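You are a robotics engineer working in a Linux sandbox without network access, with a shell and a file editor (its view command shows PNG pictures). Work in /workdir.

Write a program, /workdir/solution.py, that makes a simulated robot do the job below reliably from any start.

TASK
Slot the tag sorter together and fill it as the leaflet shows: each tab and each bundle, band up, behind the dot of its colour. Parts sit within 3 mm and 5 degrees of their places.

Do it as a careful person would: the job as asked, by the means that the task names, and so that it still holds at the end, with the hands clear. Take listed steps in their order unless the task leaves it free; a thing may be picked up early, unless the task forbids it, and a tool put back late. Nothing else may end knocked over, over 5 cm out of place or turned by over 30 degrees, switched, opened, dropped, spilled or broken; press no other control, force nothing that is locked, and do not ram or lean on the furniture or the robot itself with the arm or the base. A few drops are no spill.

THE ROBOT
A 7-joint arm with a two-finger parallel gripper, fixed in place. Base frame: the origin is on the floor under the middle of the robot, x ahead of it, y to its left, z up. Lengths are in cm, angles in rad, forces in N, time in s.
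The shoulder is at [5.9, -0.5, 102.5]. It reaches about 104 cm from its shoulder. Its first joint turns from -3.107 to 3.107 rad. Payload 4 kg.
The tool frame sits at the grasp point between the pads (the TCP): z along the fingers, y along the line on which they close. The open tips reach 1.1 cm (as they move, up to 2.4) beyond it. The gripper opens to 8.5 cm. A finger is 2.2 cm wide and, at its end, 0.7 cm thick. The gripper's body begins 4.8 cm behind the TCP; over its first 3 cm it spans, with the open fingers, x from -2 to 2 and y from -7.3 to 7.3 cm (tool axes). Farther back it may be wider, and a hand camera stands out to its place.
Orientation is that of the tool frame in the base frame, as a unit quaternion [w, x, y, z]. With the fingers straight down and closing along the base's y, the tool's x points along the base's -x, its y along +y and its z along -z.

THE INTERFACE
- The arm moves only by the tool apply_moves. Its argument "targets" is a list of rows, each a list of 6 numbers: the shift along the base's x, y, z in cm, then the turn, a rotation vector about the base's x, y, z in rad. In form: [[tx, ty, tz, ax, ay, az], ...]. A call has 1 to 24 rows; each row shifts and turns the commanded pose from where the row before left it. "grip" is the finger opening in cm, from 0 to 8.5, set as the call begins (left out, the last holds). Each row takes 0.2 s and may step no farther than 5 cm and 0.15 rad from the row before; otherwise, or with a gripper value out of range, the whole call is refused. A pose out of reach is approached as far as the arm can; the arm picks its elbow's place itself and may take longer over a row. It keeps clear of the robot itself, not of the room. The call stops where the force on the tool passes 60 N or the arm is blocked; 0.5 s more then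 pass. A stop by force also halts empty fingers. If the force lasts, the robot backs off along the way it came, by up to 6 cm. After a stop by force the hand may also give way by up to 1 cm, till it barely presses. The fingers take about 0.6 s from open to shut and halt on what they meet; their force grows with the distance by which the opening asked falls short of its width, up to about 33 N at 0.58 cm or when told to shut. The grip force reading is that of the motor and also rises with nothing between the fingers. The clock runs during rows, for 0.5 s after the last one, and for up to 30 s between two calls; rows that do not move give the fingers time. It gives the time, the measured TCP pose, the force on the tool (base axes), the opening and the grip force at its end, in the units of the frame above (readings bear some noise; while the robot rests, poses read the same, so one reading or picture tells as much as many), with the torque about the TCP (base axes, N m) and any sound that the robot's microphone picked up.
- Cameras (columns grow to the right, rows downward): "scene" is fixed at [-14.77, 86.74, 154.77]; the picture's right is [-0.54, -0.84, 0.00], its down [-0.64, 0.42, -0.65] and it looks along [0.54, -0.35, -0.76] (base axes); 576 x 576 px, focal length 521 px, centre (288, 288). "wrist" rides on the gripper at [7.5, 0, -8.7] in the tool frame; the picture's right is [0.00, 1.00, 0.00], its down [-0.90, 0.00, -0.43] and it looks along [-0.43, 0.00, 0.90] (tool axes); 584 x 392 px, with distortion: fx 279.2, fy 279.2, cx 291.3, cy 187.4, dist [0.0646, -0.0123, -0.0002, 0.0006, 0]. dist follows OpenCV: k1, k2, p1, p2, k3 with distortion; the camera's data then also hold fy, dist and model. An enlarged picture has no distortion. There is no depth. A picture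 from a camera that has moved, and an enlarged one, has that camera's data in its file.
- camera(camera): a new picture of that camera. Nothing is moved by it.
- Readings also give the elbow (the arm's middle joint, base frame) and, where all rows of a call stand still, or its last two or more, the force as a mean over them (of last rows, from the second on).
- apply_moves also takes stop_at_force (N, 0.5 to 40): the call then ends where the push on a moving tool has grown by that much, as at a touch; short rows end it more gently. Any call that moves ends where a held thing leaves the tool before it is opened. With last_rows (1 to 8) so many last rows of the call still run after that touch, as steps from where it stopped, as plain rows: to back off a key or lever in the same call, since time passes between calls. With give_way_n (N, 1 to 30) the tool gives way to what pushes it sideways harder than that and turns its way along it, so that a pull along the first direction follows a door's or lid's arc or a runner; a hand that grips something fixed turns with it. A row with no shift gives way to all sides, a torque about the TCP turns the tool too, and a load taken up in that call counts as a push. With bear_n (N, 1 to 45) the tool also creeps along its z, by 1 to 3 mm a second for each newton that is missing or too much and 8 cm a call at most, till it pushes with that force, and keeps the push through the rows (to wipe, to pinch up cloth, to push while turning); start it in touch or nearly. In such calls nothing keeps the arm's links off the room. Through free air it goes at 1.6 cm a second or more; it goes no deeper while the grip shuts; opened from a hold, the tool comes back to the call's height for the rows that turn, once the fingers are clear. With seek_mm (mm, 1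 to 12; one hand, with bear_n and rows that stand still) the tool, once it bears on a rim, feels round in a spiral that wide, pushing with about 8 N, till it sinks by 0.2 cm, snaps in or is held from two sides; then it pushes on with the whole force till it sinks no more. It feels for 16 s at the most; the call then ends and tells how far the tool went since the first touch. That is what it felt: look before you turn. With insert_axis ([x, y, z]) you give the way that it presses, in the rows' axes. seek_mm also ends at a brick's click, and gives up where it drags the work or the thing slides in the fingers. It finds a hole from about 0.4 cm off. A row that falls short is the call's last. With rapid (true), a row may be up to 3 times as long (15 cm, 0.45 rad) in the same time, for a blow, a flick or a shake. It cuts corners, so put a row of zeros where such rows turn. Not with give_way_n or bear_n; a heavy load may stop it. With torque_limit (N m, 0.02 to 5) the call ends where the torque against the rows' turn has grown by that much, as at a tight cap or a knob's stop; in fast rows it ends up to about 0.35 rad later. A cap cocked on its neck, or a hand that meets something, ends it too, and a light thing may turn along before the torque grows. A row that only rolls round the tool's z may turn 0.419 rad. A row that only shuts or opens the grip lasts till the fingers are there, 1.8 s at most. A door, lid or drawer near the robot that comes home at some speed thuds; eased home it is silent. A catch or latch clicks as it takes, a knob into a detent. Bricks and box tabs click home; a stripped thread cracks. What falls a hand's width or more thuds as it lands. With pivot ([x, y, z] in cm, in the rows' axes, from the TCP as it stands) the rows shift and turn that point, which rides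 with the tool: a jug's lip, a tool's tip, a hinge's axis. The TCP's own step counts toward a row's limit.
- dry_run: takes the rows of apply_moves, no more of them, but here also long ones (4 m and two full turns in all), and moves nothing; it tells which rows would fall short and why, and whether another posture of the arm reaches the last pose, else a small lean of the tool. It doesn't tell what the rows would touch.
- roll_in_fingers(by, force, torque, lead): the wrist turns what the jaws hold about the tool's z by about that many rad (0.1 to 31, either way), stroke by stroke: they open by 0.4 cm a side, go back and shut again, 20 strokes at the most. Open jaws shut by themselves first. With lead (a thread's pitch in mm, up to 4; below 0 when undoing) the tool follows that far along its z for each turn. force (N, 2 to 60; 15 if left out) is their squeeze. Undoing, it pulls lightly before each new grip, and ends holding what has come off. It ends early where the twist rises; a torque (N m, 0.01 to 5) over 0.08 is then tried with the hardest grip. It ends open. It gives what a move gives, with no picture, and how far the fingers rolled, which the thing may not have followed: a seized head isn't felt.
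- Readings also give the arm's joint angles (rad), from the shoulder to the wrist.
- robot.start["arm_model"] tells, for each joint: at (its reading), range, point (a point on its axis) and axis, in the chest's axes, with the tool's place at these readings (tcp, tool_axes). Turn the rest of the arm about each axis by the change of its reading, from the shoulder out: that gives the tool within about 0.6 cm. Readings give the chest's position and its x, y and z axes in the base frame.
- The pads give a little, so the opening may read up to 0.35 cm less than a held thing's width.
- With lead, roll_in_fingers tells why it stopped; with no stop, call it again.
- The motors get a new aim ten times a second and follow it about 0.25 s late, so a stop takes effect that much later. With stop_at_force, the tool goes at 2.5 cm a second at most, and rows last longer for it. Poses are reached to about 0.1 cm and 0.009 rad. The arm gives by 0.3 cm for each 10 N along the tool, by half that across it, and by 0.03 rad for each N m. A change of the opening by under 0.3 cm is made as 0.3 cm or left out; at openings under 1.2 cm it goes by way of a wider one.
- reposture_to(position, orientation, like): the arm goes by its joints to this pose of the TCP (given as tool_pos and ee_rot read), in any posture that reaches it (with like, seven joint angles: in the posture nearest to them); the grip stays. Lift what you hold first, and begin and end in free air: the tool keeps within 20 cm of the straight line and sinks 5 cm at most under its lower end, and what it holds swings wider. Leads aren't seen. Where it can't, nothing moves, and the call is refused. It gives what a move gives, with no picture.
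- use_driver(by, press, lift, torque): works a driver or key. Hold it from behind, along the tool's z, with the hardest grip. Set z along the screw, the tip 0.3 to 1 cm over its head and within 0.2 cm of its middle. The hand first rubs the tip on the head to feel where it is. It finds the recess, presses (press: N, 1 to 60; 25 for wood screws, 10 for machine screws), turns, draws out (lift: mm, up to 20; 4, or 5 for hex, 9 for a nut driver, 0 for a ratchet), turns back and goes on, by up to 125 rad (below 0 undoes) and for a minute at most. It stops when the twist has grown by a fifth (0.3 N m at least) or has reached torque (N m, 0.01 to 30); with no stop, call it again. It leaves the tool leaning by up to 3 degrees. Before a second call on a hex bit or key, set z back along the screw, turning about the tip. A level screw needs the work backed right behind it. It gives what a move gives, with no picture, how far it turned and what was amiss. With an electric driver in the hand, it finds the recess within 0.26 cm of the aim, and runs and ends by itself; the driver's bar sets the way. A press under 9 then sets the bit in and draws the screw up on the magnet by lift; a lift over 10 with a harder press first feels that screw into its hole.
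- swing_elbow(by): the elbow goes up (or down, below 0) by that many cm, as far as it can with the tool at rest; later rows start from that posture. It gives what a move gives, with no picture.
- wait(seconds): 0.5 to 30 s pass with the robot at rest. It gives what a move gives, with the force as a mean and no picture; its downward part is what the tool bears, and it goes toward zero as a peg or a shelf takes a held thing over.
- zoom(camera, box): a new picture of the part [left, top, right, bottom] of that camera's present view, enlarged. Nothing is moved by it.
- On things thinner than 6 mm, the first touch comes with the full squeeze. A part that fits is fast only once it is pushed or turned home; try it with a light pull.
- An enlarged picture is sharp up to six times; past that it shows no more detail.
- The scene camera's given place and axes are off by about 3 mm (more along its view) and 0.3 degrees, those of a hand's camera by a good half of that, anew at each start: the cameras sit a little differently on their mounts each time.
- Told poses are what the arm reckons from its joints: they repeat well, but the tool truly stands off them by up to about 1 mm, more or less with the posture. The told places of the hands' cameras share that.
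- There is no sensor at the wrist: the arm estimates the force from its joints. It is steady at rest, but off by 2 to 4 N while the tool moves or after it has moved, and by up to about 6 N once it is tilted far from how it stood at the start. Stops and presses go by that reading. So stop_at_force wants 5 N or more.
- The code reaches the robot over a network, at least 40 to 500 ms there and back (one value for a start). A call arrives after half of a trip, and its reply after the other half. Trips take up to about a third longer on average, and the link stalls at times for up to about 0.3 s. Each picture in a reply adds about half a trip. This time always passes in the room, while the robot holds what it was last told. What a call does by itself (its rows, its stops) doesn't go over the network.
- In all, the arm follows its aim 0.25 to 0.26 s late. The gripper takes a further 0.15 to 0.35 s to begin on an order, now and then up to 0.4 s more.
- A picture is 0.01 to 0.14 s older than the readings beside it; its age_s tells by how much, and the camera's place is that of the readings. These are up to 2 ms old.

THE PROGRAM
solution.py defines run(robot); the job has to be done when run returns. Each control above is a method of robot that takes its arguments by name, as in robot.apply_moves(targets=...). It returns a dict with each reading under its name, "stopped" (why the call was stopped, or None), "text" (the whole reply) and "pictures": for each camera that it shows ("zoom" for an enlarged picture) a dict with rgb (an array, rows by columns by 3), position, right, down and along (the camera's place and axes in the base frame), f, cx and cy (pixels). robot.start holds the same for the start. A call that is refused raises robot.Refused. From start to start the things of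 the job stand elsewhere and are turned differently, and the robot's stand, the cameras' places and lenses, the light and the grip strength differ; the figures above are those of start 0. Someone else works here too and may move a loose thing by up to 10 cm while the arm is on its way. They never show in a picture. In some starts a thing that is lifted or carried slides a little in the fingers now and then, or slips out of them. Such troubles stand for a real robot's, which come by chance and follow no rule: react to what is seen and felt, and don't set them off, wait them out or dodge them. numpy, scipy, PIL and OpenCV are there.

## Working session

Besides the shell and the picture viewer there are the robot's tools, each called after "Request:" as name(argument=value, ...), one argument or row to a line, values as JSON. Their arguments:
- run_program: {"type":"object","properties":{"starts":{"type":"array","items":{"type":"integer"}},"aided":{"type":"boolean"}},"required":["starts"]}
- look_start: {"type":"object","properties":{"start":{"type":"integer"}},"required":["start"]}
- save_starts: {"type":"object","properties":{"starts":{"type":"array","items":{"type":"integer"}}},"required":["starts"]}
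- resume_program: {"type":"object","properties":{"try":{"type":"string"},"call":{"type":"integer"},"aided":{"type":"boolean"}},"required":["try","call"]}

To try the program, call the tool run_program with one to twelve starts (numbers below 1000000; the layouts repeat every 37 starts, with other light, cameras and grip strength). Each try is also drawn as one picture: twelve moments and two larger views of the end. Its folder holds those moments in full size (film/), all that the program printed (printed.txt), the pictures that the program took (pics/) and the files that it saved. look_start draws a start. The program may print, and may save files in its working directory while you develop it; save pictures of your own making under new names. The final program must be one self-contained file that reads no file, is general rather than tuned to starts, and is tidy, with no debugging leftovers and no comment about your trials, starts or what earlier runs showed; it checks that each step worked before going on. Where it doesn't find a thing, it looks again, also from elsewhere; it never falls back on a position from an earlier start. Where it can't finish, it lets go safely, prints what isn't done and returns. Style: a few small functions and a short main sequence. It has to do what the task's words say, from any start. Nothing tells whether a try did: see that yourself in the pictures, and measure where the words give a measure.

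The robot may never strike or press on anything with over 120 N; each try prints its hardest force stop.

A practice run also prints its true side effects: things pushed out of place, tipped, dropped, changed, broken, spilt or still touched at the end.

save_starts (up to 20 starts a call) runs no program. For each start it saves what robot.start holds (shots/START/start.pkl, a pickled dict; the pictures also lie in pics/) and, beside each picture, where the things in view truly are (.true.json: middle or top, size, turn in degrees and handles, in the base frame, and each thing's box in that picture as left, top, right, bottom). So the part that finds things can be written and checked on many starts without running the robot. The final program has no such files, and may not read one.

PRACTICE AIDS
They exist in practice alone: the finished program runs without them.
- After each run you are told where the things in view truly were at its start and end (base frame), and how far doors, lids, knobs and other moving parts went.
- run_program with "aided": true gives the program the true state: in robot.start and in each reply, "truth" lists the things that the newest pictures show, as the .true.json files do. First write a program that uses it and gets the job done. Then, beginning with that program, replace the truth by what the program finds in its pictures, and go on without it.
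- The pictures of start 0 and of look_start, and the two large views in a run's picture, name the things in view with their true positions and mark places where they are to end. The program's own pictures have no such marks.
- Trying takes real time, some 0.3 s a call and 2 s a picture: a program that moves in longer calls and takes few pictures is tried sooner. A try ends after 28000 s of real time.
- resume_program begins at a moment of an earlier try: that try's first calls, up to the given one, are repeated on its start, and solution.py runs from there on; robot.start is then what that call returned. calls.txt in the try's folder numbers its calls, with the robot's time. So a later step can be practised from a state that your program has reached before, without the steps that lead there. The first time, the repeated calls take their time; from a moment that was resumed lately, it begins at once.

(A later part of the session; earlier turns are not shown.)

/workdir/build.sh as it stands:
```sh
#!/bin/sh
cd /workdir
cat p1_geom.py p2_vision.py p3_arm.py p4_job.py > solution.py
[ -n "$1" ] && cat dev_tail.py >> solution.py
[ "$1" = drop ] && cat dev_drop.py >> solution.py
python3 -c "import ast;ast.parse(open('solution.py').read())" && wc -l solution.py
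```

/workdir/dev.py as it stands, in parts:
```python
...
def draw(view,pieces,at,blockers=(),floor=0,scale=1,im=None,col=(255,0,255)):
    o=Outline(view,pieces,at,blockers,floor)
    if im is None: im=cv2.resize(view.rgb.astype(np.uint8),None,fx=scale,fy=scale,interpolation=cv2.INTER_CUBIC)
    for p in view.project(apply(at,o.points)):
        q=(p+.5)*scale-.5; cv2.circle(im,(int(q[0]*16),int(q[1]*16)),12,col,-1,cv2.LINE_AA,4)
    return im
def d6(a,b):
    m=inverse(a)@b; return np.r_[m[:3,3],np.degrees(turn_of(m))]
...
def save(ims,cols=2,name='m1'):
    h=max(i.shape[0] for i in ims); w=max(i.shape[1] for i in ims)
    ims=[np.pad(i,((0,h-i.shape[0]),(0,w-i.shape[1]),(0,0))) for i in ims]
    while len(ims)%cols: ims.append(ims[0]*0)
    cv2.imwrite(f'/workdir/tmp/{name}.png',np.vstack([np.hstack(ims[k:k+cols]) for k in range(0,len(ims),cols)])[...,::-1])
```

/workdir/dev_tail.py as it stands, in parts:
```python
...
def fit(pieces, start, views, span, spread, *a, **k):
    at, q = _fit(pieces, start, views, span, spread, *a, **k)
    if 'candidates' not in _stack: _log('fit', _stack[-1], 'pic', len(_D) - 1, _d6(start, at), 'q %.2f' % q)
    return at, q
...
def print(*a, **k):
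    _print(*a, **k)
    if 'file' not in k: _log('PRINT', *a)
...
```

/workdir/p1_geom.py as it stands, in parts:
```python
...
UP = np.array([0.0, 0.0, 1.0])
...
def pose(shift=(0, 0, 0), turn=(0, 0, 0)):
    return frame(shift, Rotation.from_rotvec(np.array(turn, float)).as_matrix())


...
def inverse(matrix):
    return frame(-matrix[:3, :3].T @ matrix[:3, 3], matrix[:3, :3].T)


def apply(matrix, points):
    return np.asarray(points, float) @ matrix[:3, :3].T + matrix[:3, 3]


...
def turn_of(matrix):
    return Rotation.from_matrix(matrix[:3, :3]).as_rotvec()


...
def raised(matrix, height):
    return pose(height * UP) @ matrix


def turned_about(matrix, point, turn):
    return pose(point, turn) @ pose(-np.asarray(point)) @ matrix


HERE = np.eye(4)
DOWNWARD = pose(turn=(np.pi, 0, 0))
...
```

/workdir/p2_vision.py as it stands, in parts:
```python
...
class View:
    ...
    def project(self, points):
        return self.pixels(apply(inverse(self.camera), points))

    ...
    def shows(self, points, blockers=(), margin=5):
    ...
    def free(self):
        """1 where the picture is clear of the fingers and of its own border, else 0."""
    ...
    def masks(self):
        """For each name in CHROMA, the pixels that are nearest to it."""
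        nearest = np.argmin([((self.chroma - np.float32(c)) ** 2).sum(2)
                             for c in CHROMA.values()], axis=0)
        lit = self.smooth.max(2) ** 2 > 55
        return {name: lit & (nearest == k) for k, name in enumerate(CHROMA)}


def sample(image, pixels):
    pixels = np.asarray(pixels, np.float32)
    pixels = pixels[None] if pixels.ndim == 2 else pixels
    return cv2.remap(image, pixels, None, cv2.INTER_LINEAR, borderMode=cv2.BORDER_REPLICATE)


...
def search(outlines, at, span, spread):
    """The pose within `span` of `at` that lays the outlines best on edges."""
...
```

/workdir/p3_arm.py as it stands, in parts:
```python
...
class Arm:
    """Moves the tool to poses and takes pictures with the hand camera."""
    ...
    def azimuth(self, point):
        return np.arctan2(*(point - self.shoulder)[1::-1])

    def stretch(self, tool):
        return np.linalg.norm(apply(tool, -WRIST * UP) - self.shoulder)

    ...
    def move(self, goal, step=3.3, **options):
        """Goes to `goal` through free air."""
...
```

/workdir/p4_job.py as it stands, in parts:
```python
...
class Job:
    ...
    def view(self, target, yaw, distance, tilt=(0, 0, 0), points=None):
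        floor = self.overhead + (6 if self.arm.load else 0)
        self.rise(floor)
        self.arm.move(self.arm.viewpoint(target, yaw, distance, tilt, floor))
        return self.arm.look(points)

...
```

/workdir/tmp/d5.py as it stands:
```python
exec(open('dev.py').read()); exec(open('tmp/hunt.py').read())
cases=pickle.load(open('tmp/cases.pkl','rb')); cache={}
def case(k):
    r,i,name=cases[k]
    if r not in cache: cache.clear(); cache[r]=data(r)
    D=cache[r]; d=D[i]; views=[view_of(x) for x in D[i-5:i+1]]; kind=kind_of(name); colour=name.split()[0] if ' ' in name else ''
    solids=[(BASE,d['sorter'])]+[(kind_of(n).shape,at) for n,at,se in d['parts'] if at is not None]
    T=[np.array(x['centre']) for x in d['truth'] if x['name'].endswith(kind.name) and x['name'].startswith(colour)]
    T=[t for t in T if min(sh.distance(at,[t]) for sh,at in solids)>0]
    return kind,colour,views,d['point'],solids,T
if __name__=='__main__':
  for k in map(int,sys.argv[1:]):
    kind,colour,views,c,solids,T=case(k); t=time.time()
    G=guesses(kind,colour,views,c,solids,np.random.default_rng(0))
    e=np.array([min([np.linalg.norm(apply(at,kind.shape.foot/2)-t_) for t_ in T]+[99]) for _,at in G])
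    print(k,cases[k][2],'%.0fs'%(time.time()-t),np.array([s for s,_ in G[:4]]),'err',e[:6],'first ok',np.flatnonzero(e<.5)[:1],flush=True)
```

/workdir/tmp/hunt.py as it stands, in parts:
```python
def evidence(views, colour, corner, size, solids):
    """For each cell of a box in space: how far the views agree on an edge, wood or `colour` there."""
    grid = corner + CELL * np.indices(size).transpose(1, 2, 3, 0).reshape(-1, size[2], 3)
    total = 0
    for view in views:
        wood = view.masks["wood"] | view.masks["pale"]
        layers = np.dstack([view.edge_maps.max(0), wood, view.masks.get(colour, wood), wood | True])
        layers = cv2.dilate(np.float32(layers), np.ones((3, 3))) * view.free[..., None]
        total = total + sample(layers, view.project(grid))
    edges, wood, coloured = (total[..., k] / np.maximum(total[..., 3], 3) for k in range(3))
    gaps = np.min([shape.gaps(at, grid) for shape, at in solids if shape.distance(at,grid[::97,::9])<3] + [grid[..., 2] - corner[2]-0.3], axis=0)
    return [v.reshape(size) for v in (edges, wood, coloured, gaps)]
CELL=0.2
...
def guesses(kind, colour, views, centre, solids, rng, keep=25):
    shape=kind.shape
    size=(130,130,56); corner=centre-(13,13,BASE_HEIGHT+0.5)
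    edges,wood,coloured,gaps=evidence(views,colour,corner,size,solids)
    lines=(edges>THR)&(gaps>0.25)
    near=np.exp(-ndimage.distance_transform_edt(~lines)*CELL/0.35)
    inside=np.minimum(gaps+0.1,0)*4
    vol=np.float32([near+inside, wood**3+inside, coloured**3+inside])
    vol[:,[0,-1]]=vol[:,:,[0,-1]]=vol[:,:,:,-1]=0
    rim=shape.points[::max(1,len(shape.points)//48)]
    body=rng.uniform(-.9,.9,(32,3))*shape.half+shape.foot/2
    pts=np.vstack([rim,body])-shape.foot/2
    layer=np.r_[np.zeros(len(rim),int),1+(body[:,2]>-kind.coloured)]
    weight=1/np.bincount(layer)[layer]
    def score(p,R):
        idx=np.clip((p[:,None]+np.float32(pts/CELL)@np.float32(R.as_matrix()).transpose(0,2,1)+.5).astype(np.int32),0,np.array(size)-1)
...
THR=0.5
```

```bash
cd /workdir; python3 - <<'E'
s=open('tmp/hunt.py').read()
s=s.replace('''        layers = cv2.dilate(np.float32(layers), np.ones((3, 3))) * view.free[..., None]''','''        layers = cv2.dilate(np.float32(layers), np.ones((2, 2))) * view.free[..., None] if 0 else cv2.GaussianBlur(np.float32(layers), (0, 0), 0.7) * view.free[..., None]''')
s=s.replace('''    lines=(edges>THR)&(gaps>0.25)
    near=np.exp(-ndimage.distance_transform_edt(~lines)*CELL/0.35)
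''','''    lines=np.float32(edges**2*(gaps>0.2))*2
    near=lines+ndimage.gaussian_filter(lines,1.5)
''').replace('wood**3','wood**2').replace('coloured**3','coloured**2')
open('tmp/hunt.py','w').write(s)
E
python3 tmp/d5.py $(seq 0 21)
```

```text
0 divider 4s [2.77 2.72 2.67 2.67] err [0.28 0.57 0.45 0.28 0.61 0.73] first ok [0]
1 divider 4s [2.94 2.92 2.83 2.76] err [0.24 0.36 0.55 0.53 0.43 0.41] first ok [0]
2 divider 4s [2.72 2.71 2.63 2.61] err [0.57 0.15 0.44 0.17 0.81 0.24] first ok [1]
3 divider 4s [2.53 2.47 2.4  2.4 ] err [0.59 1.09 0.84 1.   1.71 1.53] first ok []
4 divider 4s [3.12 3.1  3.07 3.01] err [0.19 0.24 0.43 0.41 0.22 0.47] first ok [0]
5 divider 4s [3.22 3.12 3.04 3.02] err [0.29 0.2  0.1  0.19 0.41 0.1 ] first ok [0]
6 divider 5s [2.65 2.63 2.62 2.61] err [0.43 4.41 4.56 4.83 4.32 4.94] first ok [0]
7 divider 4s [3.33 3.23 3.18 3.16] err [0.34 0.2  0.02 0.29 0.44 0.16] first ok [0]
8 blue tab 4s [2.72 2.59 2.59 2.55] err [0.49 0.65 0.7  0.38 0.24 0.68] first ok [0]
9 green bundle 4s [2.27 2.25 2.24 2.23] err [0.45 0.61 1.11 1.   0.88 0.23] first ok [0]
10 yellow bundle 4s [2.4  2.36 2.34 2.33] err [0.35 0.77 0.3  0.41 0.59 1.11] first ok [0]
11 divider 4s [2.9  2.71 2.66 2.64] err [0.2  0.36 0.13 0.67 0.21 0.52] first ok [0]
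12 divider 4s [3.44 3.27 3.26 3.19] err [0.16 0.27 0.09 0.37 0.41 0.16] first ok [0]
13 divider 4s [3.26 3.11 3.1  3.1 ] err [0.3  0.55 0.05 0.24 0.45 0.14] first ok [0]
14 purple tab 4s [2.52 2.5  2.5  2.49] err [99 99 99 99 99 99] first ok []
15 yellow tab 4s [2.82 2.68 2.66 2.65] err [0.22 0.65 0.42 0.26 1.09 0.22] first ok [0]
16 green bundle 4s [3.31 3.21 3.17 3.17] err [0.13 0.37 0.23 0.23 0.1  0.29] first ok [0]
17 divider 4s [2.58 2.52 2.52 2.46] err [0.17 0.19 0.05 0.35 0.59 0.31] first ok [0]
18 divider 4s [3.14 3.   2.99 2.96] err [0.25 0.23 0.17 0.12 0.14 0.52] first ok [0]
19 red tab 4s [2.37 2.31 2.29 2.28] err [0.4  0.77 0.53 0.84 1.28 0.9 ] first ok [0]
20 yellow tab 4s [2.73 2.59 2.54 2.54] err [0.32 0.85 0.56 0.7  0.42 0.48] first ok [0]
21 yellow bundle 4s [2.48 2.46 2.42 2.39] err [0.2  0.3  0.45 0.86 0.47 0.88] first ok [0]
```

```bash
cd /workdir; cat >> tmp/hunt.py <<'E'
def variants(shape, at):
    middle = pose(shape.foot / 2)
    turns = range(4) if abs(shape.length - shape.height) < 1 else (0, 2)
    return [at @ middle @ pose(turn=(0, k * np.pi / 2, 0)) @ inverse(middle) for k in turns]
def colour_share(kind, colour, at, views, solids):
    shape=kind.shape
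    body=np.array(list(itertools.product((-.8,-.3,.3,.8),(-.6,.6),np.linspace(-.85,.85,8))))*shape.half+shape.foot/2
    pts=apply(at,body); hits=[]
    for v in views:
        wood=v.masks['wood']|v.masks['pale']; seen=v.shows(pts,solids); px=v.project(pts)
        good=np.where(body[:,2]>-kind.coloured,sample(np.float32(v.masks.get(colour,wood)),px)[0],sample(np.float32(wood|v.masks.get(colour,wood)),px)[0])
        hits+=list(good[seen])
    return np.mean(hits) if hits else 0
def refine(kind, at, views, solids, span=0.15):
    s=kind.shape; r=span/max(s.half)
    return fit([(s,HERE)],at,views,(span,span,span,r,r,r),(1,1,1,.3,.3,.3),solids)
E
cat > tmp/d6.py <<'E'
__name__='x'; exec(open('tmp/d5.py').read())
ims=[]
for k in map(int,sys.argv[1:]):
    kind,colour,views,c,solids,T=case(k); t=time.time()
    G=guesses(kind,colour,views,c,solids,np.random.default_rng(0))
    R=sorted([refine(kind,at,views,solids) for _,at in G],key=lambda r:-r[1])
    q1=[q for _,q in R[:3]]
    R=sorted([refine(kind,a,views,solids) for at,_ in R[:3] for a in variants(kind.shape,at)],key=lambda r:-r[1])
    at,q=R[0]; mid=apply(at,kind.shape.foot/2)
    e=min([mid-t_ for t_ in T]+[np.full(3,99)],key=np.linalg.norm)
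    print(k,cases[k][2],'%.0fs'%(time.time()-t),np.array(q1),np.array([q for _,q in R[:6]]),'col %.2f'%colour_share(kind,colour,at,views,solids),'err',e,'up',at[2,:3],flush=True)
    v=views[1]; im=draw(v,[(kind.shape,HERE)],at,solids,scale=2); top=v.project(at[:3,3])*2; cv2.circle(im,tuple(int(x) for x in top),4,(0,255,0),-1)
    x,y=np.int32(v.project(mid)*2); im=np.pad(im,((128,128),(128,128),(0,0)))[y:y+256,x:x+256].copy(); cv2.putText(im,str(k),(3,15),0,.6,(255,255,0),2); ims.append(im)
save(ims,5)
E
python3 tmp/d6.py $(seq 0 21)
```

```text
0 divider 12s [0.91 0.88 0.88] [0.91 0.91 0.88 0.82 0.81 0.78] col 1.00 err [-0.03  0.06 -0.01] up [ 0.   -0.52  0.85]
1 divider 10s [0.95 0.93 0.93] [0.94 0.92 0.92 0.88 0.79 0.78] col 1.00 err [ 0.03 -0.    0.04] up [0.   0.24 0.97]
2 divider 11s [0.95 0.93 0.93] [0.95 0.95 0.94 0.92 0.92 0.91] col 0.97 err [0.   0.06 0.04] up [0.   0.01 1.  ]
3 divider 18s [0.78 0.76 0.75] [0.94 0.85 0.79 0.77 0.72 0.69] col 0.99 err [-0.02 -0.   -0.02] up [-0.    0.23  0.97]
4 divider 8s [0.94 0.94 0.94] [0.93 0.92 0.92 0.81 0.8  0.8 ] col 1.00 err [-0.05  0.07  0.02] up [ 0.01  1.   -0.01]
5 divider 8s [0.94 0.94 0.93] [0.93 0.92 0.92 0.73 0.73 0.73] col 1.00 err [-0.   -0.04  0.08] up [-0.    1.   -0.01]
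6 divider 13s [0.9  0.89 0.89] [0.9  0.89 0.88 0.81 0.81 0.8 ] col 1.00 err [ 0.02 -0.08  0.14] up [ 0.01 -0.66 -0.75]
7 divider 8s [0.93 0.91 0.91] [0.91 0.91 0.91 0.76 0.75 0.75] col 1.00 err [ 0.05 -0.01  0.12] up [-0.    1.    0.02]
8 blue tab 9s [0.92 0.91 0.91] [0.93 0.92 0.92 0.92 0.92 0.91] col 0.73 err [ 0.   -0.04  0.06] up [ 0.01 -1.   -0.03]
9 green bundle 15s [0.97 0.97 0.97] [0.97 0.97 0.97 0.96 0.95 0.95] col 0.98 err [-0.05  0.01  0.12] up [-0.  0.  1.]
10 yellow bundle 15s [0.94 0.93 0.93] [0.93 0.93 0.93 0.92 0.91 0.9 ] col 0.98 err [-0.03  0.01  0.11] up [-0. -0.  1.]
11 divider 16s [0.91 0.91 0.9 ] [0.91 0.91 0.91 0.81 0.81 0.8 ] col 1.00 err [-0.05 -0.04 -0.06] up [-0.   -0.39  0.92]
12 divider 8s [0.94 0.94 0.94] [0.94 0.94 0.93 0.79 0.79 0.79] col 1.00 err [-0.05  0.06 -0.01] up [-0.01  1.    0.  ]
13 divider 9s [0.9  0.89 0.89] [0.89 0.89 0.89 0.75 0.75 0.75] col 1.00 err [-0.02  0.03  0.06] up [-0.   -1.    0.01]
14 purple tab 14s [0.89 0.88 0.86] [0.9  0.9  0.89 0.76 0.74 0.74] col 0.74 err [99 99 99] up [-0.  0.  1.]
15 yellow tab 15s [0.96 0.95 0.92] [0.97 0.95 0.95 0.8  0.8  0.79] col 0.93 err [-0.02  0.    0.01] up [-0.03  0.    1.  ]
16 green bundle 14s [0.96 0.96 0.96] [0.94 0.94 0.93 0.87 0.87 0.87] col 0.97 err [-0.    0.02 -0.05] up [ 0.01  1.   -0.  ]
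17 divider 15s [0.92 0.92 0.91] [0.92 0.92 0.92 0.83 0.82 0.82] col 1.00 err [-0.01  0.05 -0.05] up [0.2  0.   0.98]
18 divider 10s [0.9  0.89 0.89] [0.89 0.89 0.89 0.76 0.75 0.75] col 1.00 err [-0.02  0.03 -0.01] up [ 0.05 -0.99 -0.16]
19 red tab 16s [0.83 0.79 0.77] [0.92 0.92 0.91 0.78 0.78 0.78] col 0.87 err [ 0.02  0.07 -0.06] up [-0.    0.03  1.  ]
20 yellow tab 16s [0.96 0.94 0.91] [0.97 0.96 0.96 0.82 0.82 0.82] col 0.89 err [-0.03 -0.01 -0.02] up [-0.01  0.01  1.  ]
21 yellow bundle 15s [0.94 0.94 0.94] [0.94 0.94 0.94 0.94 0.94 0.93] col 0.89 err [0.02 0.05 0.05] up [-0. -0. -1.]
```

View /workdir/tmp/m1.png

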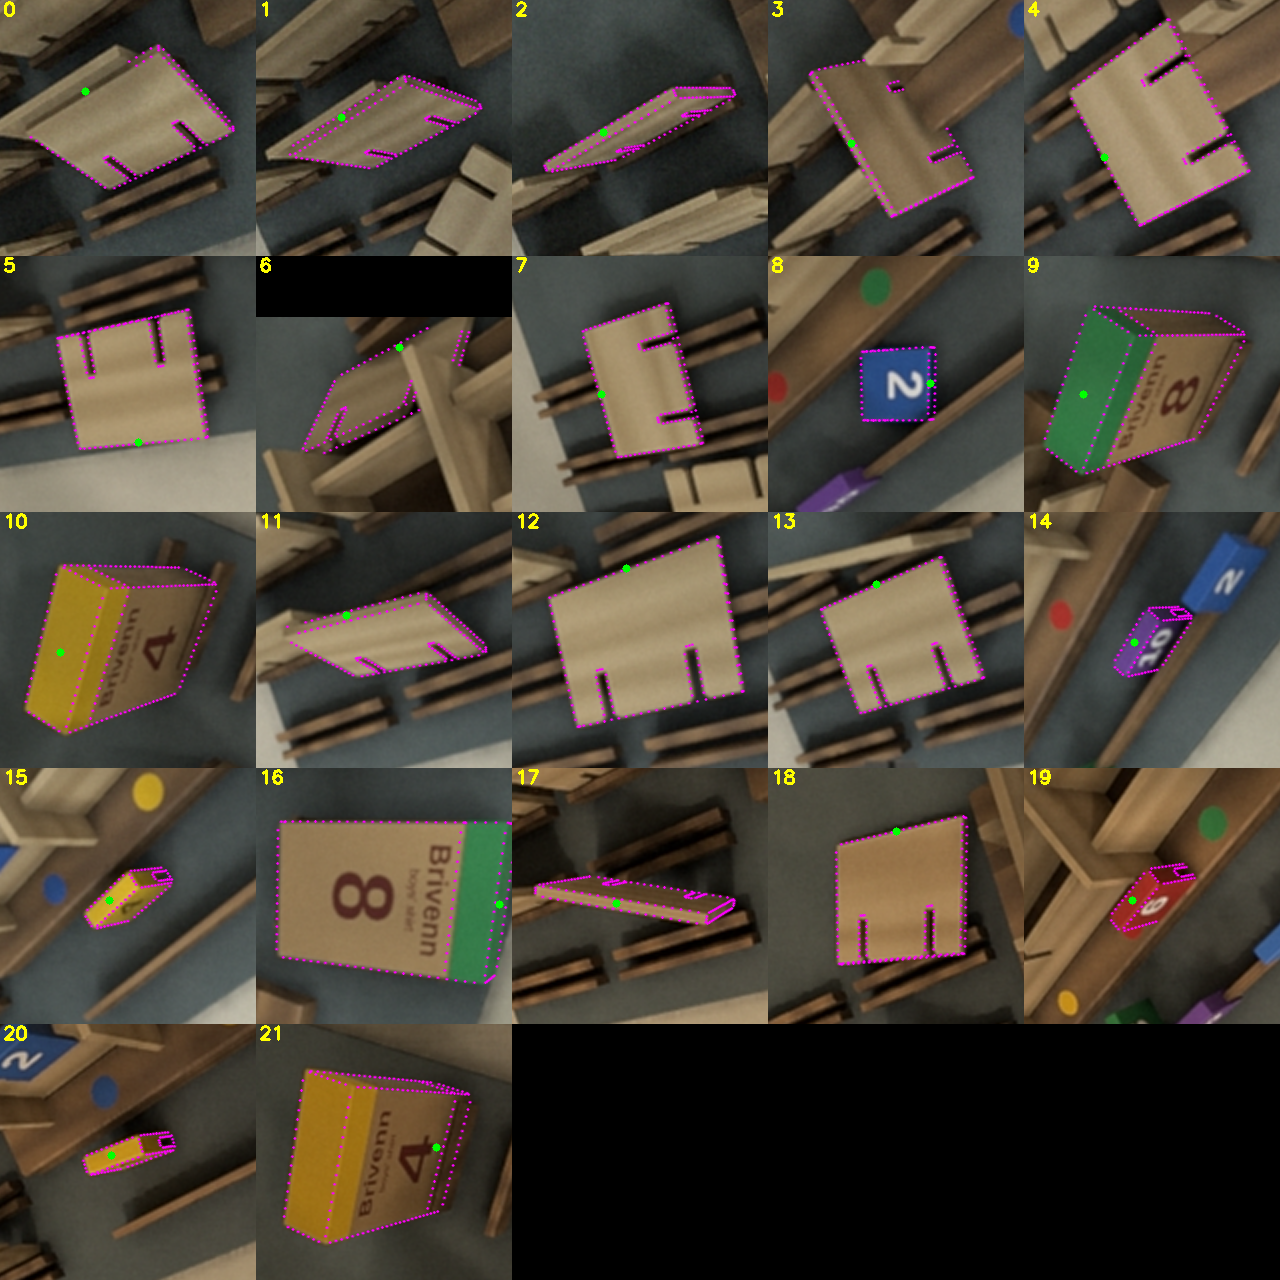

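```bash
cd /workdir
cat p1_geom.py p2_vision.py p3_arm.py > solution.py; cat >> solution.py <<'E'
def run(robot):
    arm=Arm(robot); tw=arm.reading["joint angles"][6]
    for _ in range(2): arm.move(turned_about(arm.aim, arm.aim[:3, 3], -tw / 2 * UP))
    p=np.array([40,50,79.]); az=arm.azimuth(p); out=open('log.txt','w')
    n=pose(p+15*UP,az*UP)@DOWNWARD
    def rows(path): return [[*(b - a)[:3, 3], *turn_of(b @ inverse(a))] for a, b in zip(path, path[1:])]
    first=True; seen=set()
    for tilt in (0.5,1.05,1.3):
      for d in range(0,360,45):
        line=''
        for twist in (-135,-90,0,90,135,179):
            t=pose(p,az*UP)@pose(turn=tilt*np.array([-np.sin(np.radians(d)),np.cos(np.radians(d)),0]))@pose(turn=np.radians(twist)*UP)@DOWNWARD
            if arm.stretch(t)>72: line+=' far'; continue
            try: r=robot.dry_run(targets=np.array(rows([arm.aim,n,raised(t,15),t,raised(t,15),n])).tolist())
            except robot.Refused as e: line+=' ref'; print(e,file=out); continue
            if first: print(r,file=out); first=False
            k=''.join(c for c in r['text'] if not c.isdigit())[:60]
            if k not in seen: seen.add(k); print('TEXT',r['text'][:420],file=out)
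            line+=' %3d'%len(r['text'])
        print(tilt,d,line,file=out,flush=True)
E
```

```text
(no output)
```

Request:
run_program(
  starts=[0],
  aided=true,
)

```text
start 0: the program ran to its end; ended at 26 s after 92 calls; force stops 0; side effects: none; picture: runs/018_start0/film.png
truly, at the start (base frame, cm): long wall middle [47.0, 52.0, 77.1], turned -45.0 degrees; long wall middle [49.8, 54.8, 77.1], turned -45.0 degrees; divider middle [17.1, 57.1, 77.4], turned -45.0 degrees; divider middle [10.9, 63.3, 77.4], turned -45.0 degrees; divider middle [20.2, 60.2, 77.4], turned -45.0 degrees; divider middle [14.1, 66.4, 77.4], turned -45.0 degrees; divider middle [23.3, 63.4, 77.4], turned -45.0 degrees; divider middle [17.2, 69.5, 77.4], turned -45.0 degrees; blue size tab middle [39.2, 35.0, 76.6], turned -45.0 degrees; blue tag bundle middle [62.5, 19.7, 79.1], turned -45.0 degrees; yellow size tab middle [24.7, 47.3, 76.2], turned -9.0 degrees; yellow tag bundle middle [66.5, 23.6, 79.1], turned -45.0 degrees; red size tab middle [43.8, 30.4, 76.6], turned -45.0 degrees; red tag bundle middle [58.5, 15.7, 79.1], turned -45.0 degrees; green size tab middle [30.0, 44.2, 76.6], turned -45.0 degrees; green tag bundle middle [56.4, 25.7, 79.1], turned -45.0 degrees
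truly, at the end (base frame, cm): long wall middle [47.0, 52.0, 77.1], turned -45.0 degrees; long wall middle [49.8, 54.8, 77.1], turned -45.0 degrees; divider middle [17.1, 57.1, 77.4], turned -45.0 degrees; divider middle [10.9, 63.3, 77.4], turned -45.0 degrees; divider middle [20.2, 60.2, 77.4], turned -45.0 degrees; divider middle [14.1, 66.4, 77.4], turned -45.0 degrees; divider middle [23.3, 63.4, 77.4], turned -45.0 degrees; divider middle [17.2, 69.5, 77.4], turned -45.0 degrees; blue size tab middle [39.2, 35.0, 76.6], turned -45.0 degrees; blue tag bundle middle [62.5, 19.7, 79.1], turned -45.0 degrees; yellow size tab middle [24.7, 47.3, 76.2], turned -9.0 degrees; yellow tag bundle middle [66.5, 23.6, 79.1], turned -45.0 degrees; red size tab middle [43.8, 30.4, 76.6], turned -45.0 degrees; red tag bundle middle [58.5, 15.7, 79.1], turned -45.0 degrees; green size tab middle [30.0, 44.2, 76.6], turned -45.0 degrees; green tag bundle middle [56.4, 25.7, 79.1], turned -45.0 degrees
```

```bash
cd /workdir; ./build.sh; cut -c1-520 runs/018_start0/log.txt | head -50
```

```text
1038 solution.py
0.5 0  far far far far far far
0.5 45  far far far far far far
{'stopped': None, 'text': 'every row is in reach', 'every row is in reach': '', 'truth': [{'name': 'long wall', 'centre': [47.0, 52.0, 77.1], 'size': [36.0, 0.4, 5.0], 'yaw': -45.0, 'tilt': 0, 'foot_top_z': [74.6, 79.6]}, {'name': 'long wall', 'centre': [49.8, 54.8, 77.1], 'size': [36.0, 0.4, 5.0], 'yaw': -45.0, 'tilt': 0, 'foot_top_z': [74.6, 79.6]}, {'name': 'divider', 'centre': [17.1, 57.1, 77.4], 'size': [7.0, 0.4, 5.6], 'yaw': -45.0, 'tilt': 0, 'foot_top_z': [74.6, 80.2]}, {'name': 'divider', 'centre': [10.9, 
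TEXT every row is in reach
0.5 90   21  21  21  21  21  21
0.5 135   21  21  21  21  21  21
0.5 180   21  21  21  21  21  21
0.5 225   21  21  21  21  21  21
0.5 270   21  21  21  21  21  21
0.5 315  far far far far far far
1.05 0  far far far far far far
1.05 45  far far far far far far
TEXT would fall short: row 2, 5 (row 2: joint 6 at its end (1 is at the shoulder); short by 0.2 cm and 1.588 rad; another posture of the arm reaches the last pose)
TEXT would fall short: row 2, 3, 5 (row 2: joint 6 at its end (1 is at the shoulder); short by 0.2 cm and 2.426 rad; another posture of the arm reaches the last pose)
1.05 90   21  21  21  21 158 161
TEXT would fall short: row 3, 4 (row 3: the arm would meet the robot's body; short by 12.3 cm and 0.0 rad; another posture of the arm reaches the last pose)
1.05 135   21 151  21  21  21  21
1.05 180   21  21  21  21  21  21
1.05 225   21  21  21  21  21  21
1.05 270  158  21  21  21  21  21
1.05 315  far far far far far far
1.3 0  far far far far far far
1.3 45  far far far far far far
TEXT would fall short: row 2, 3, 4, 5 (row 2: joint 6 at its end (1 is at the shoulder); short by 0.2 cm and 2.566 rad; another posture of the arm reaches the last pose)
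1.3 90   21  21  21  21 161 164
1.3 135   21  21  21  21  21  21
1.3 180   21  21  21  21  21 156
1.3 225   21  21  21  21  21  21
1.3 270  164  21  21  21  21  21
1.3 315  far far far far far far
```

```bash
cd /workdir; python3 - <<'E'
import glob,re,collections,numpy as np
Q=collections.defaultdict(list); S=collections.defaultdict(list); P=collections.defaultdict(list)
for f in sorted(glob.glob('runs/01[4567]*/log.txt')):
    cur='';prev=''
    for l in open(f):
        if 'INSTALL' in l: cur=l.split()[-1]
        if 'INSPECT_ALL' in l: cur='all'
        m=re.search(r'fit (\w+) pic \d+ \[(.*)\] q (.*)',l)
        if m:
            v=[float(x) for x in m.group(2).split()]
            if m.group(1)!='measure' or prev=='measure': Q[cur,m.group(1)].append(float(m.group(3)))
            if m.group(1)=='see_hold' and abs(v[2]-.5)>.28: S[cur].append((f[5:16],round(v[2]-.5,1)))
        prev=m.group(1) if m and prev!='measure' else ''
for k in sorted(Q): q=np.sort(Q[k]); print(k,len(q),q[:9],np.percentile(q,[10,50]).round(2))
for k in S: print(k,S[k])
E
grep -h "push False" runs/017*/log.txt | cut -c1-120; grep -c "NOT SEATED" runs/017*/log.txt;  grep -h -B3 "left th" runs/017_start{18,22}/log.txt | cut -c1-130
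```

```text
('all', 'confirm') 234 [0.88 0.91 0.91 0.91 0.91 0.91 0.91 0.91 0.91] [0.93 0.97]
('all', 'measure') 2 [0.8  0.82] [0.8  0.81]
('all', 'track') 13 [0.93 0.94 0.94 0.94 0.94 0.94 0.94 0.95 0.95] [0.94 0.94]
('bundle', 'confirm') 88 [0.71 0.79 0.8  0.83 0.84 0.84 0.85 0.85 0.85] [0.85 0.91]
('bundle', 'measure') 117 [0.34 0.47 0.72 0.74 0.76 0.77 0.77 0.77 0.78] [0.8  0.87]
('bundle', 'see_hold') 88 [0.68 0.76 0.79 0.79 0.8  0.8  0.8  0.83 0.83] [0.83 0.88]
('bundle', 'track') 176 [0.8  0.81 0.84 0.86 0.86 0.86 0.86 0.86 0.87] [0.89 0.93]
('divider', 'confirm') 111 [0.85 0.85 0.85 0.85 0.85 0.85 0.85 0.85 0.86] [0.86 0.99]
('divider', 'measure') 139 [0.59 0.7  0.72 0.73 0.76 0.76 0.79 0.83 0.84] [0.87 0.97]
('divider', 'see_hold') 113 [0.7  0.7  0.76 0.78 0.79 0.8  0.8  0.81 0.81] [0.81 0.93]
('divider', 'track') 224 [0.7  0.71 0.81 0.81 0.81 0.81 0.81 0.81 0.81] [0.83 0.93]
('tab', 'confirm') 89 [0.91 0.91 0.91 0.91 0.91 0.91 0.91 0.92 0.92] [0.93 0.95]
('tab', 'measure') 100 [0.46 0.76 0.79 0.81 0.82 0.82 0.82 0.83 0.84] [0.85 0.93]
('tab', 'see_hold') 89 [0.63 0.67 0.7  0.73 0.74 0.74 0.75 0.76 0.77] [0.77 0.86]
('tab', 'track') 178 [0.79 0.85 0.86 0.86 0.86 0.87 0.87 0.88 0.89] [0.9  0.95]
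('wall', 'confirm') 44 [0.87 0.88 0.89 0.9  0.9  0.9  0.91 0.91 0.91] [0.9  0.94]
('wall', 'measure') 48 [0.32 0.83 0.85 0.86 0.87 0.88 0.89 0.9  0.91] [0.88 0.96]
('wall', 'see_hold') 54 [0.84 0.85 0.85 0.87 0.87 0.87 0.88 0.89 0.9 ] [0.87 0.95]
('wall', 'track') 98 [0.77 0.81 0.81 0.81 0.82 0.82 0.85 0.87 0.87] [0.88 0.97]
divider [('015_start10', -0.5), ('015_start2/', -0.9), ('015_start2/', -0.3), ('016_start15', -0.7)]
bundle [('015_start2/', -0.5), ('015_start8/', -0.3), ('016_start11', -1.7), ('016_start7/', -1.2), ('017_start21', -0.7)]
wall [('017_start21', -1.4)]
runs/017_start17/log.txt:0
runs/017_start18/log.txt:0
runs/017_start19/log.txt:0
runs/017_start20/log.txt:0
runs/017_start21/log.txt:1
runs/017_start22/log.txt:0
 219.7    fit measure pic 31 [-0.03  0.03  0.06 -1.1   0.01 -0.22] q 0.87
 219.7    fit measure pic 31 [ 0.    0.    0.   -0.07  0.01 -0.01] q 0.89
 227.8   took w 0.4 pitch -0 roll 0.1 truth divider [ 0.04 -0.06  0.1 ] 0
 229.3    rows ['install', 'move'] stopped in row 3: the held thing left th  left [ 0.01 -0.04  0.04] F [0.0, 1.1, 0.0] w 0.0 q [1
--
 676.3    fit measure pic 87 [ 0.    0.06  0.07 -0.46  0.07  0.67] q 0.88
 676.3    fit measure pic 87 [ 0.    0.    0.   -0.04  0.03 -0.03] q 0.90
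 685.0   took w 2.0 pitch 0 roll 0.1 truth red tag bundle [ 0.03  0.05 -0.1 ] 1
 688.4     rows ['carry', 'move'] stopped in row 5: the held thing left th  left [19.19  5.4  -0.04] F [-1.0, 1.3, -0.2] w 0.0 q [
```

```bash
cd /workdir && cat build.sh && wc -l p*.py solution.py && cat p1_geom.py
```

```text
#!/bin/sh
cd /workdir
cat p1_geom.py p2_vision.py p3_arm.py p4_job.py > solution.py
[ -n "$1" ] && cat dev_tail.py >> solution.py
[ "$1" = drop ] && cat dev_drop.py >> solution.py
python3 -c "import ast;ast.parse(open('solution.py').read())" && wc -l solution.py
  205 p1_geom.py
  295 p2_vision.py
  131 p3_arm.py
  407 p4_job.py
   11 pv.py
 1038 solution.py
 2087 total
"""Slots the tag sorter together and fills it: walls, dividers, tabs, bundles.

Poses are 4x4 matrices, lengths cm. A part's frame sits in the middle of its
top face, x along its length, y through its thickness, z up. The sorter's frame
sits in the middle of the base's top face, with the dots on its -y side.
"""
import itertools
from dataclasses import dataclass
from functools import cached_property

import cv2
import numpy as np
from scipy.optimize import least_squares
from scipy.spatial.transform import Rotation

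UP = np.array([0.0, 0.0, 1.0])
COLOURS = ("blue", "yellow", "red", "green", "purple")
# Log chroma (red against green, red and green against blue) of what is in view.
CHROMA = {"blue": (-0.45, -0.66), "yellow": (0.16, 0.98), "red": (0.8, 0.48),
          "green": (-0.62, 0.12), "purple": (0.28, -0.42), "wood": (0.2, 0.42),
          "pale": (0.08, 0.29), "grey": (-0.05, 0.06), "cloth": (-0.28, -0.2)}
NEUTRAL = (0.0, 0.08)   # the median chroma of a wide view
FAINT = 0.12        # contrast of a faint edge
PITCH = 6.6         # from pocket to pocket
GROOVE = 1.9        # from the base's middle line to a groove
DOTS = np.array([[PITCH * k, -3.6, 0.0] for k in range(-2, 3)])
BASE_HEIGHT = 1.8
LOWEST_TABLE = 55
TIP = 2.4           # from the TCP to the shut fingertips
WRIST = 30.95       # from the TCP back to the wrist
REACH = 73.2        # from the shoulder to the wrist of the stretched arm
EASY_REACH = 72.0


class Trouble(Exception):
    """A step did not work out."""


# ---------------------------------------------------------------- geometry

def pose(shift=(0, 0, 0), turn=(0, 0, 0)):
    return frame(shift, Rotation.from_rotvec(np.array(turn, float)).as_matrix())


def frame(origin, axes):
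    matrix = np.eye(4)
    matrix[:3, :3], matrix[:3, 3] = axes, origin
    return matrix


def inverse(matrix):
    return frame(-matrix[:3, :3].T @ matrix[:3, 3], matrix[:3, :3].T)


def apply(matrix, points):
    return np.asarray(points, float) @ matrix[:3, :3].T + matrix[:3, 3]


def unit(vector):
    return vector / np.linalg.norm(vector, axis=-1, keepdims=True)


def turn_of(matrix):
    return Rotation.from_matrix(matrix[:3, :3]).as_rotvec()


def offset(start, end):
    """The three shifts and three turns that lead from one pose to another, in its own axes."""
    between = inverse(start) @ end
    return np.r_[between[:3, 3], turn_of(between)]


def yaw_of(matrix):
    return np.arctan2(matrix[1, 0], matrix[0, 0])


def wrap(angle):
    return (angle + np.pi) % (2 * np.pi) - np.pi


def raised(matrix, height):
    return pose(height * UP) @ matrix


def turned_about(matrix, point, turn):
    return pose(point, turn) @ pose(-np.asarray(point)) @ matrix


HERE = np.eye(4)
DOWNWARD = pose(turn=(np.pi, 0, 0))
MOUNT = frame((7.5, 0, -8.7), [[0, -0.9028, -0.43], [1, 0, 0], [0, -0.43, 0.9028]])
CLEAR_RAY = unit(np.array([0, -0.26, 1]))   # of the hand camera: well clear of the fingers


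class Shape:
    """A flat part: an outline in x and z, drawn out along y, with its edges as sample points."""

    def __init__(self, length, thickness, height, notches=(), marks=()):
        self.length, self.thickness, self.height = length, thickness, height
        self.notches = np.array(notches)
        x, y = length / 2, thickness / 2
        outline = [(x, 0), (x, -height), (-x, -height), (-x, 0)]
        for n in notches:
            outline += [(n - 0.43, 0), (n - 0.23, -0.2), (n - 0.23, -2.2),
                        (n + 0.23, -2.2), (n + 0.23, -0.2), (n + 0.43, 0)]
        edges = [((a, -y, b), (a, y, b)) for a, b in outline]
        for (a, b), (c, d) in zip(outline, outline[1:] + outline[:1]):
            edges += [((a, side, b), (c, side, d)) for side in (-y, y)]
        points, tangents = [], []
        for start, end in np.array(edges + list(marks), float):
            size = np.linalg.norm(end - start)
            count = int(2.5 + size / 0.4)
            points += [start + (end - start) * (k + 1) / (count + 1) for k in range(count)]
            tangents += [(end - start) / size] * count
        self.points, self.tangents = np.array(points), np.array(tangents)
        self.foot, self.half = np.array([0, 0, -height]), np.array([x, y, height / 2])
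        self.corners = np.array(list(itertools.product((-x, x), (-y, y), (-height, 0))))

    def hides(self, at, points, eye, skin=0.02):
        """Which of the points does this shape, standing at `at`, hide from the eye?"""
        start = apply(inverse(at), points)
        ray = apply(inverse(at), eye) - start + 1e-9
        ends = (np.stack([self.corners[0] + skin, self.corners[-1] - skin])[:, None] - start) / ray
        enter, leave = np.maximum(ends.min(0).max(1), 0), ends.max(0).min(1)
        hidden = enter < leave
        if len(self.notches):
            steps = enter + (leave - enter) * np.linspace(0, 1, 9)[:, None]
            x, _, z = (start + steps[..., None] * ray).T
            off = np.abs(x[..., None] - self.notches).min(-1) - skin
            in_notch = (z > -2.2 - skin) & (off < 0.23 + np.maximum(z + 0.2, 0))
            hidden &= ~in_notch.all(1)
        return hidden

    def gaps(self, at, points):
        """How far each point is from this shape, standing at `at`; below zero inside it."""
        beyond = np.abs(apply(inverse(at), points) - self.foot / 2) - self.half
        return np.linalg.norm(np.maximum(beyond, 0), axis=-1) + np.minimum(beyond.max(-1), 0)

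    def distance(self, at, points):
        return self.gaps(at, points).min()


def polyline(points):
    return list(zip(points[:-1], points[1:]))


def ring(centre, radius):
    angles = np.linspace(0, 2 * np.pi, 13)
    return polyline(centre + radius * np.c_[np.cos(angles), np.sin(angles), 0 * angles])


BASE = Shape(39, 9.6, BASE_HEIGHT, marks=[edge for dot in DOTS for edge in ring(dot, 0.69)])
# One finger, in blocks: shape, gap to the pad's face, distance back from the tip.
FINGER = ((Shape(2.2, 0.75, 3.8), 0.0, 0.0), (Shape(2.4, 1.7, 6), 0.1, 1.1),
          (Shape(3.6, 6, 4), 0.5, 3.6))


@dataclass(frozen=True)
class Kind:
    name: str
    shape: Shape
    coloured: float     # how far down from its top it is coloured
    depth: float        # how far down it the fingertips go
    opening: float      # of the fingers, round it
    entry: float        # how far it goes into its seat
    nudges: tuple       # shifts in its x and y to try when it jams


SLOT = np.array([(-0.23, 0), (-0.23, 1), (0.23, 1), (0.23, 0)])
DIVIDER_SLOTS = [edge for x in (-GROOVE, GROOVE) for y in (-0.2, 0.2)
                 for edge in polyline([(x + a, y, 2.15 * b - 5.6) for a, b in SLOT])]
TAB_SLOT = polyline([(x, x / 1.5 * a, 1.4 * b - 3.2) for x in (-1.5, 1.5) for a, b in SLOT]
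                    + [(-1.5, 0.23, -3.2)])
BAND = polyline([(2.75 * a, b, -1.5) for a, b in ((1, 1), (1, -1), (-1, -1), (-1, 1), (1, 1))])

WALL = Kind("wall", Shape(36, 0.4, 5, notches=PITCH * np.arange(-2.5, 3)), 0, 2.2, 2.0, 0.8,
            ((0, 0.1), (0, -0.1), (0.15, 0), (-0.15, 0)))
DIVIDER = Kind("divider", Shape(7, 0.4, 5.6, marks=DIVIDER_SLOTS), 0, 1.9, 2.0, 4.2,
               ((0.12, 0), (-0.12, 0), (0.24, 0.1), (-0.24, -0.1), (0, 0.2), (0, -0.2)))
TAB = Kind("tab", Shape(3, 0.84, 3.2, marks=TAB_SLOT), 3.3, 1.25, 2.2, 1.4,
           ((0, 0.1), (0, -0.1), (0, 0.2), (0, -0.2)))
BUNDLE = Kind("bundle", Shape(5.5, 2, 9, marks=BAND), 1.5, 2.2, 3.4, 6.0,
              ((0.25, 0), (-0.25, 0), (0, 0.3), (0, -0.3)))


@dataclass(eq=False)
class Part:
    kind: Kind
    place: np.ndarray       # where it belongs, in the sorter's frame
    colour: str = ""
    at: np.ndarray = None   # where it was last seen
    seated: bool = False

    def __str__(self):
        return f"{self.colour} {self.kind.name}".strip()


def leaflet(order):
    """The parts and their places, step by step, for dots in this order of colours."""
    pockets = list(zip(DOTS[:, 0], order))
    return [[Part(WALL, pose((0, y, 4.2))) for y in (-GROOVE, GROOVE)],
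            [Part(DIVIDER, pose((x, 0, 5.6), np.pi / 2 * UP)) for x in WALL.shape.notches],
            [Part(TAB, pose((x, -GROOVE, 6.0)), colour) for x, colour in pockets],
            [Part(BUNDLE, pose((x, 0, 9.0)), colour) for x, colour in pockets]]
```

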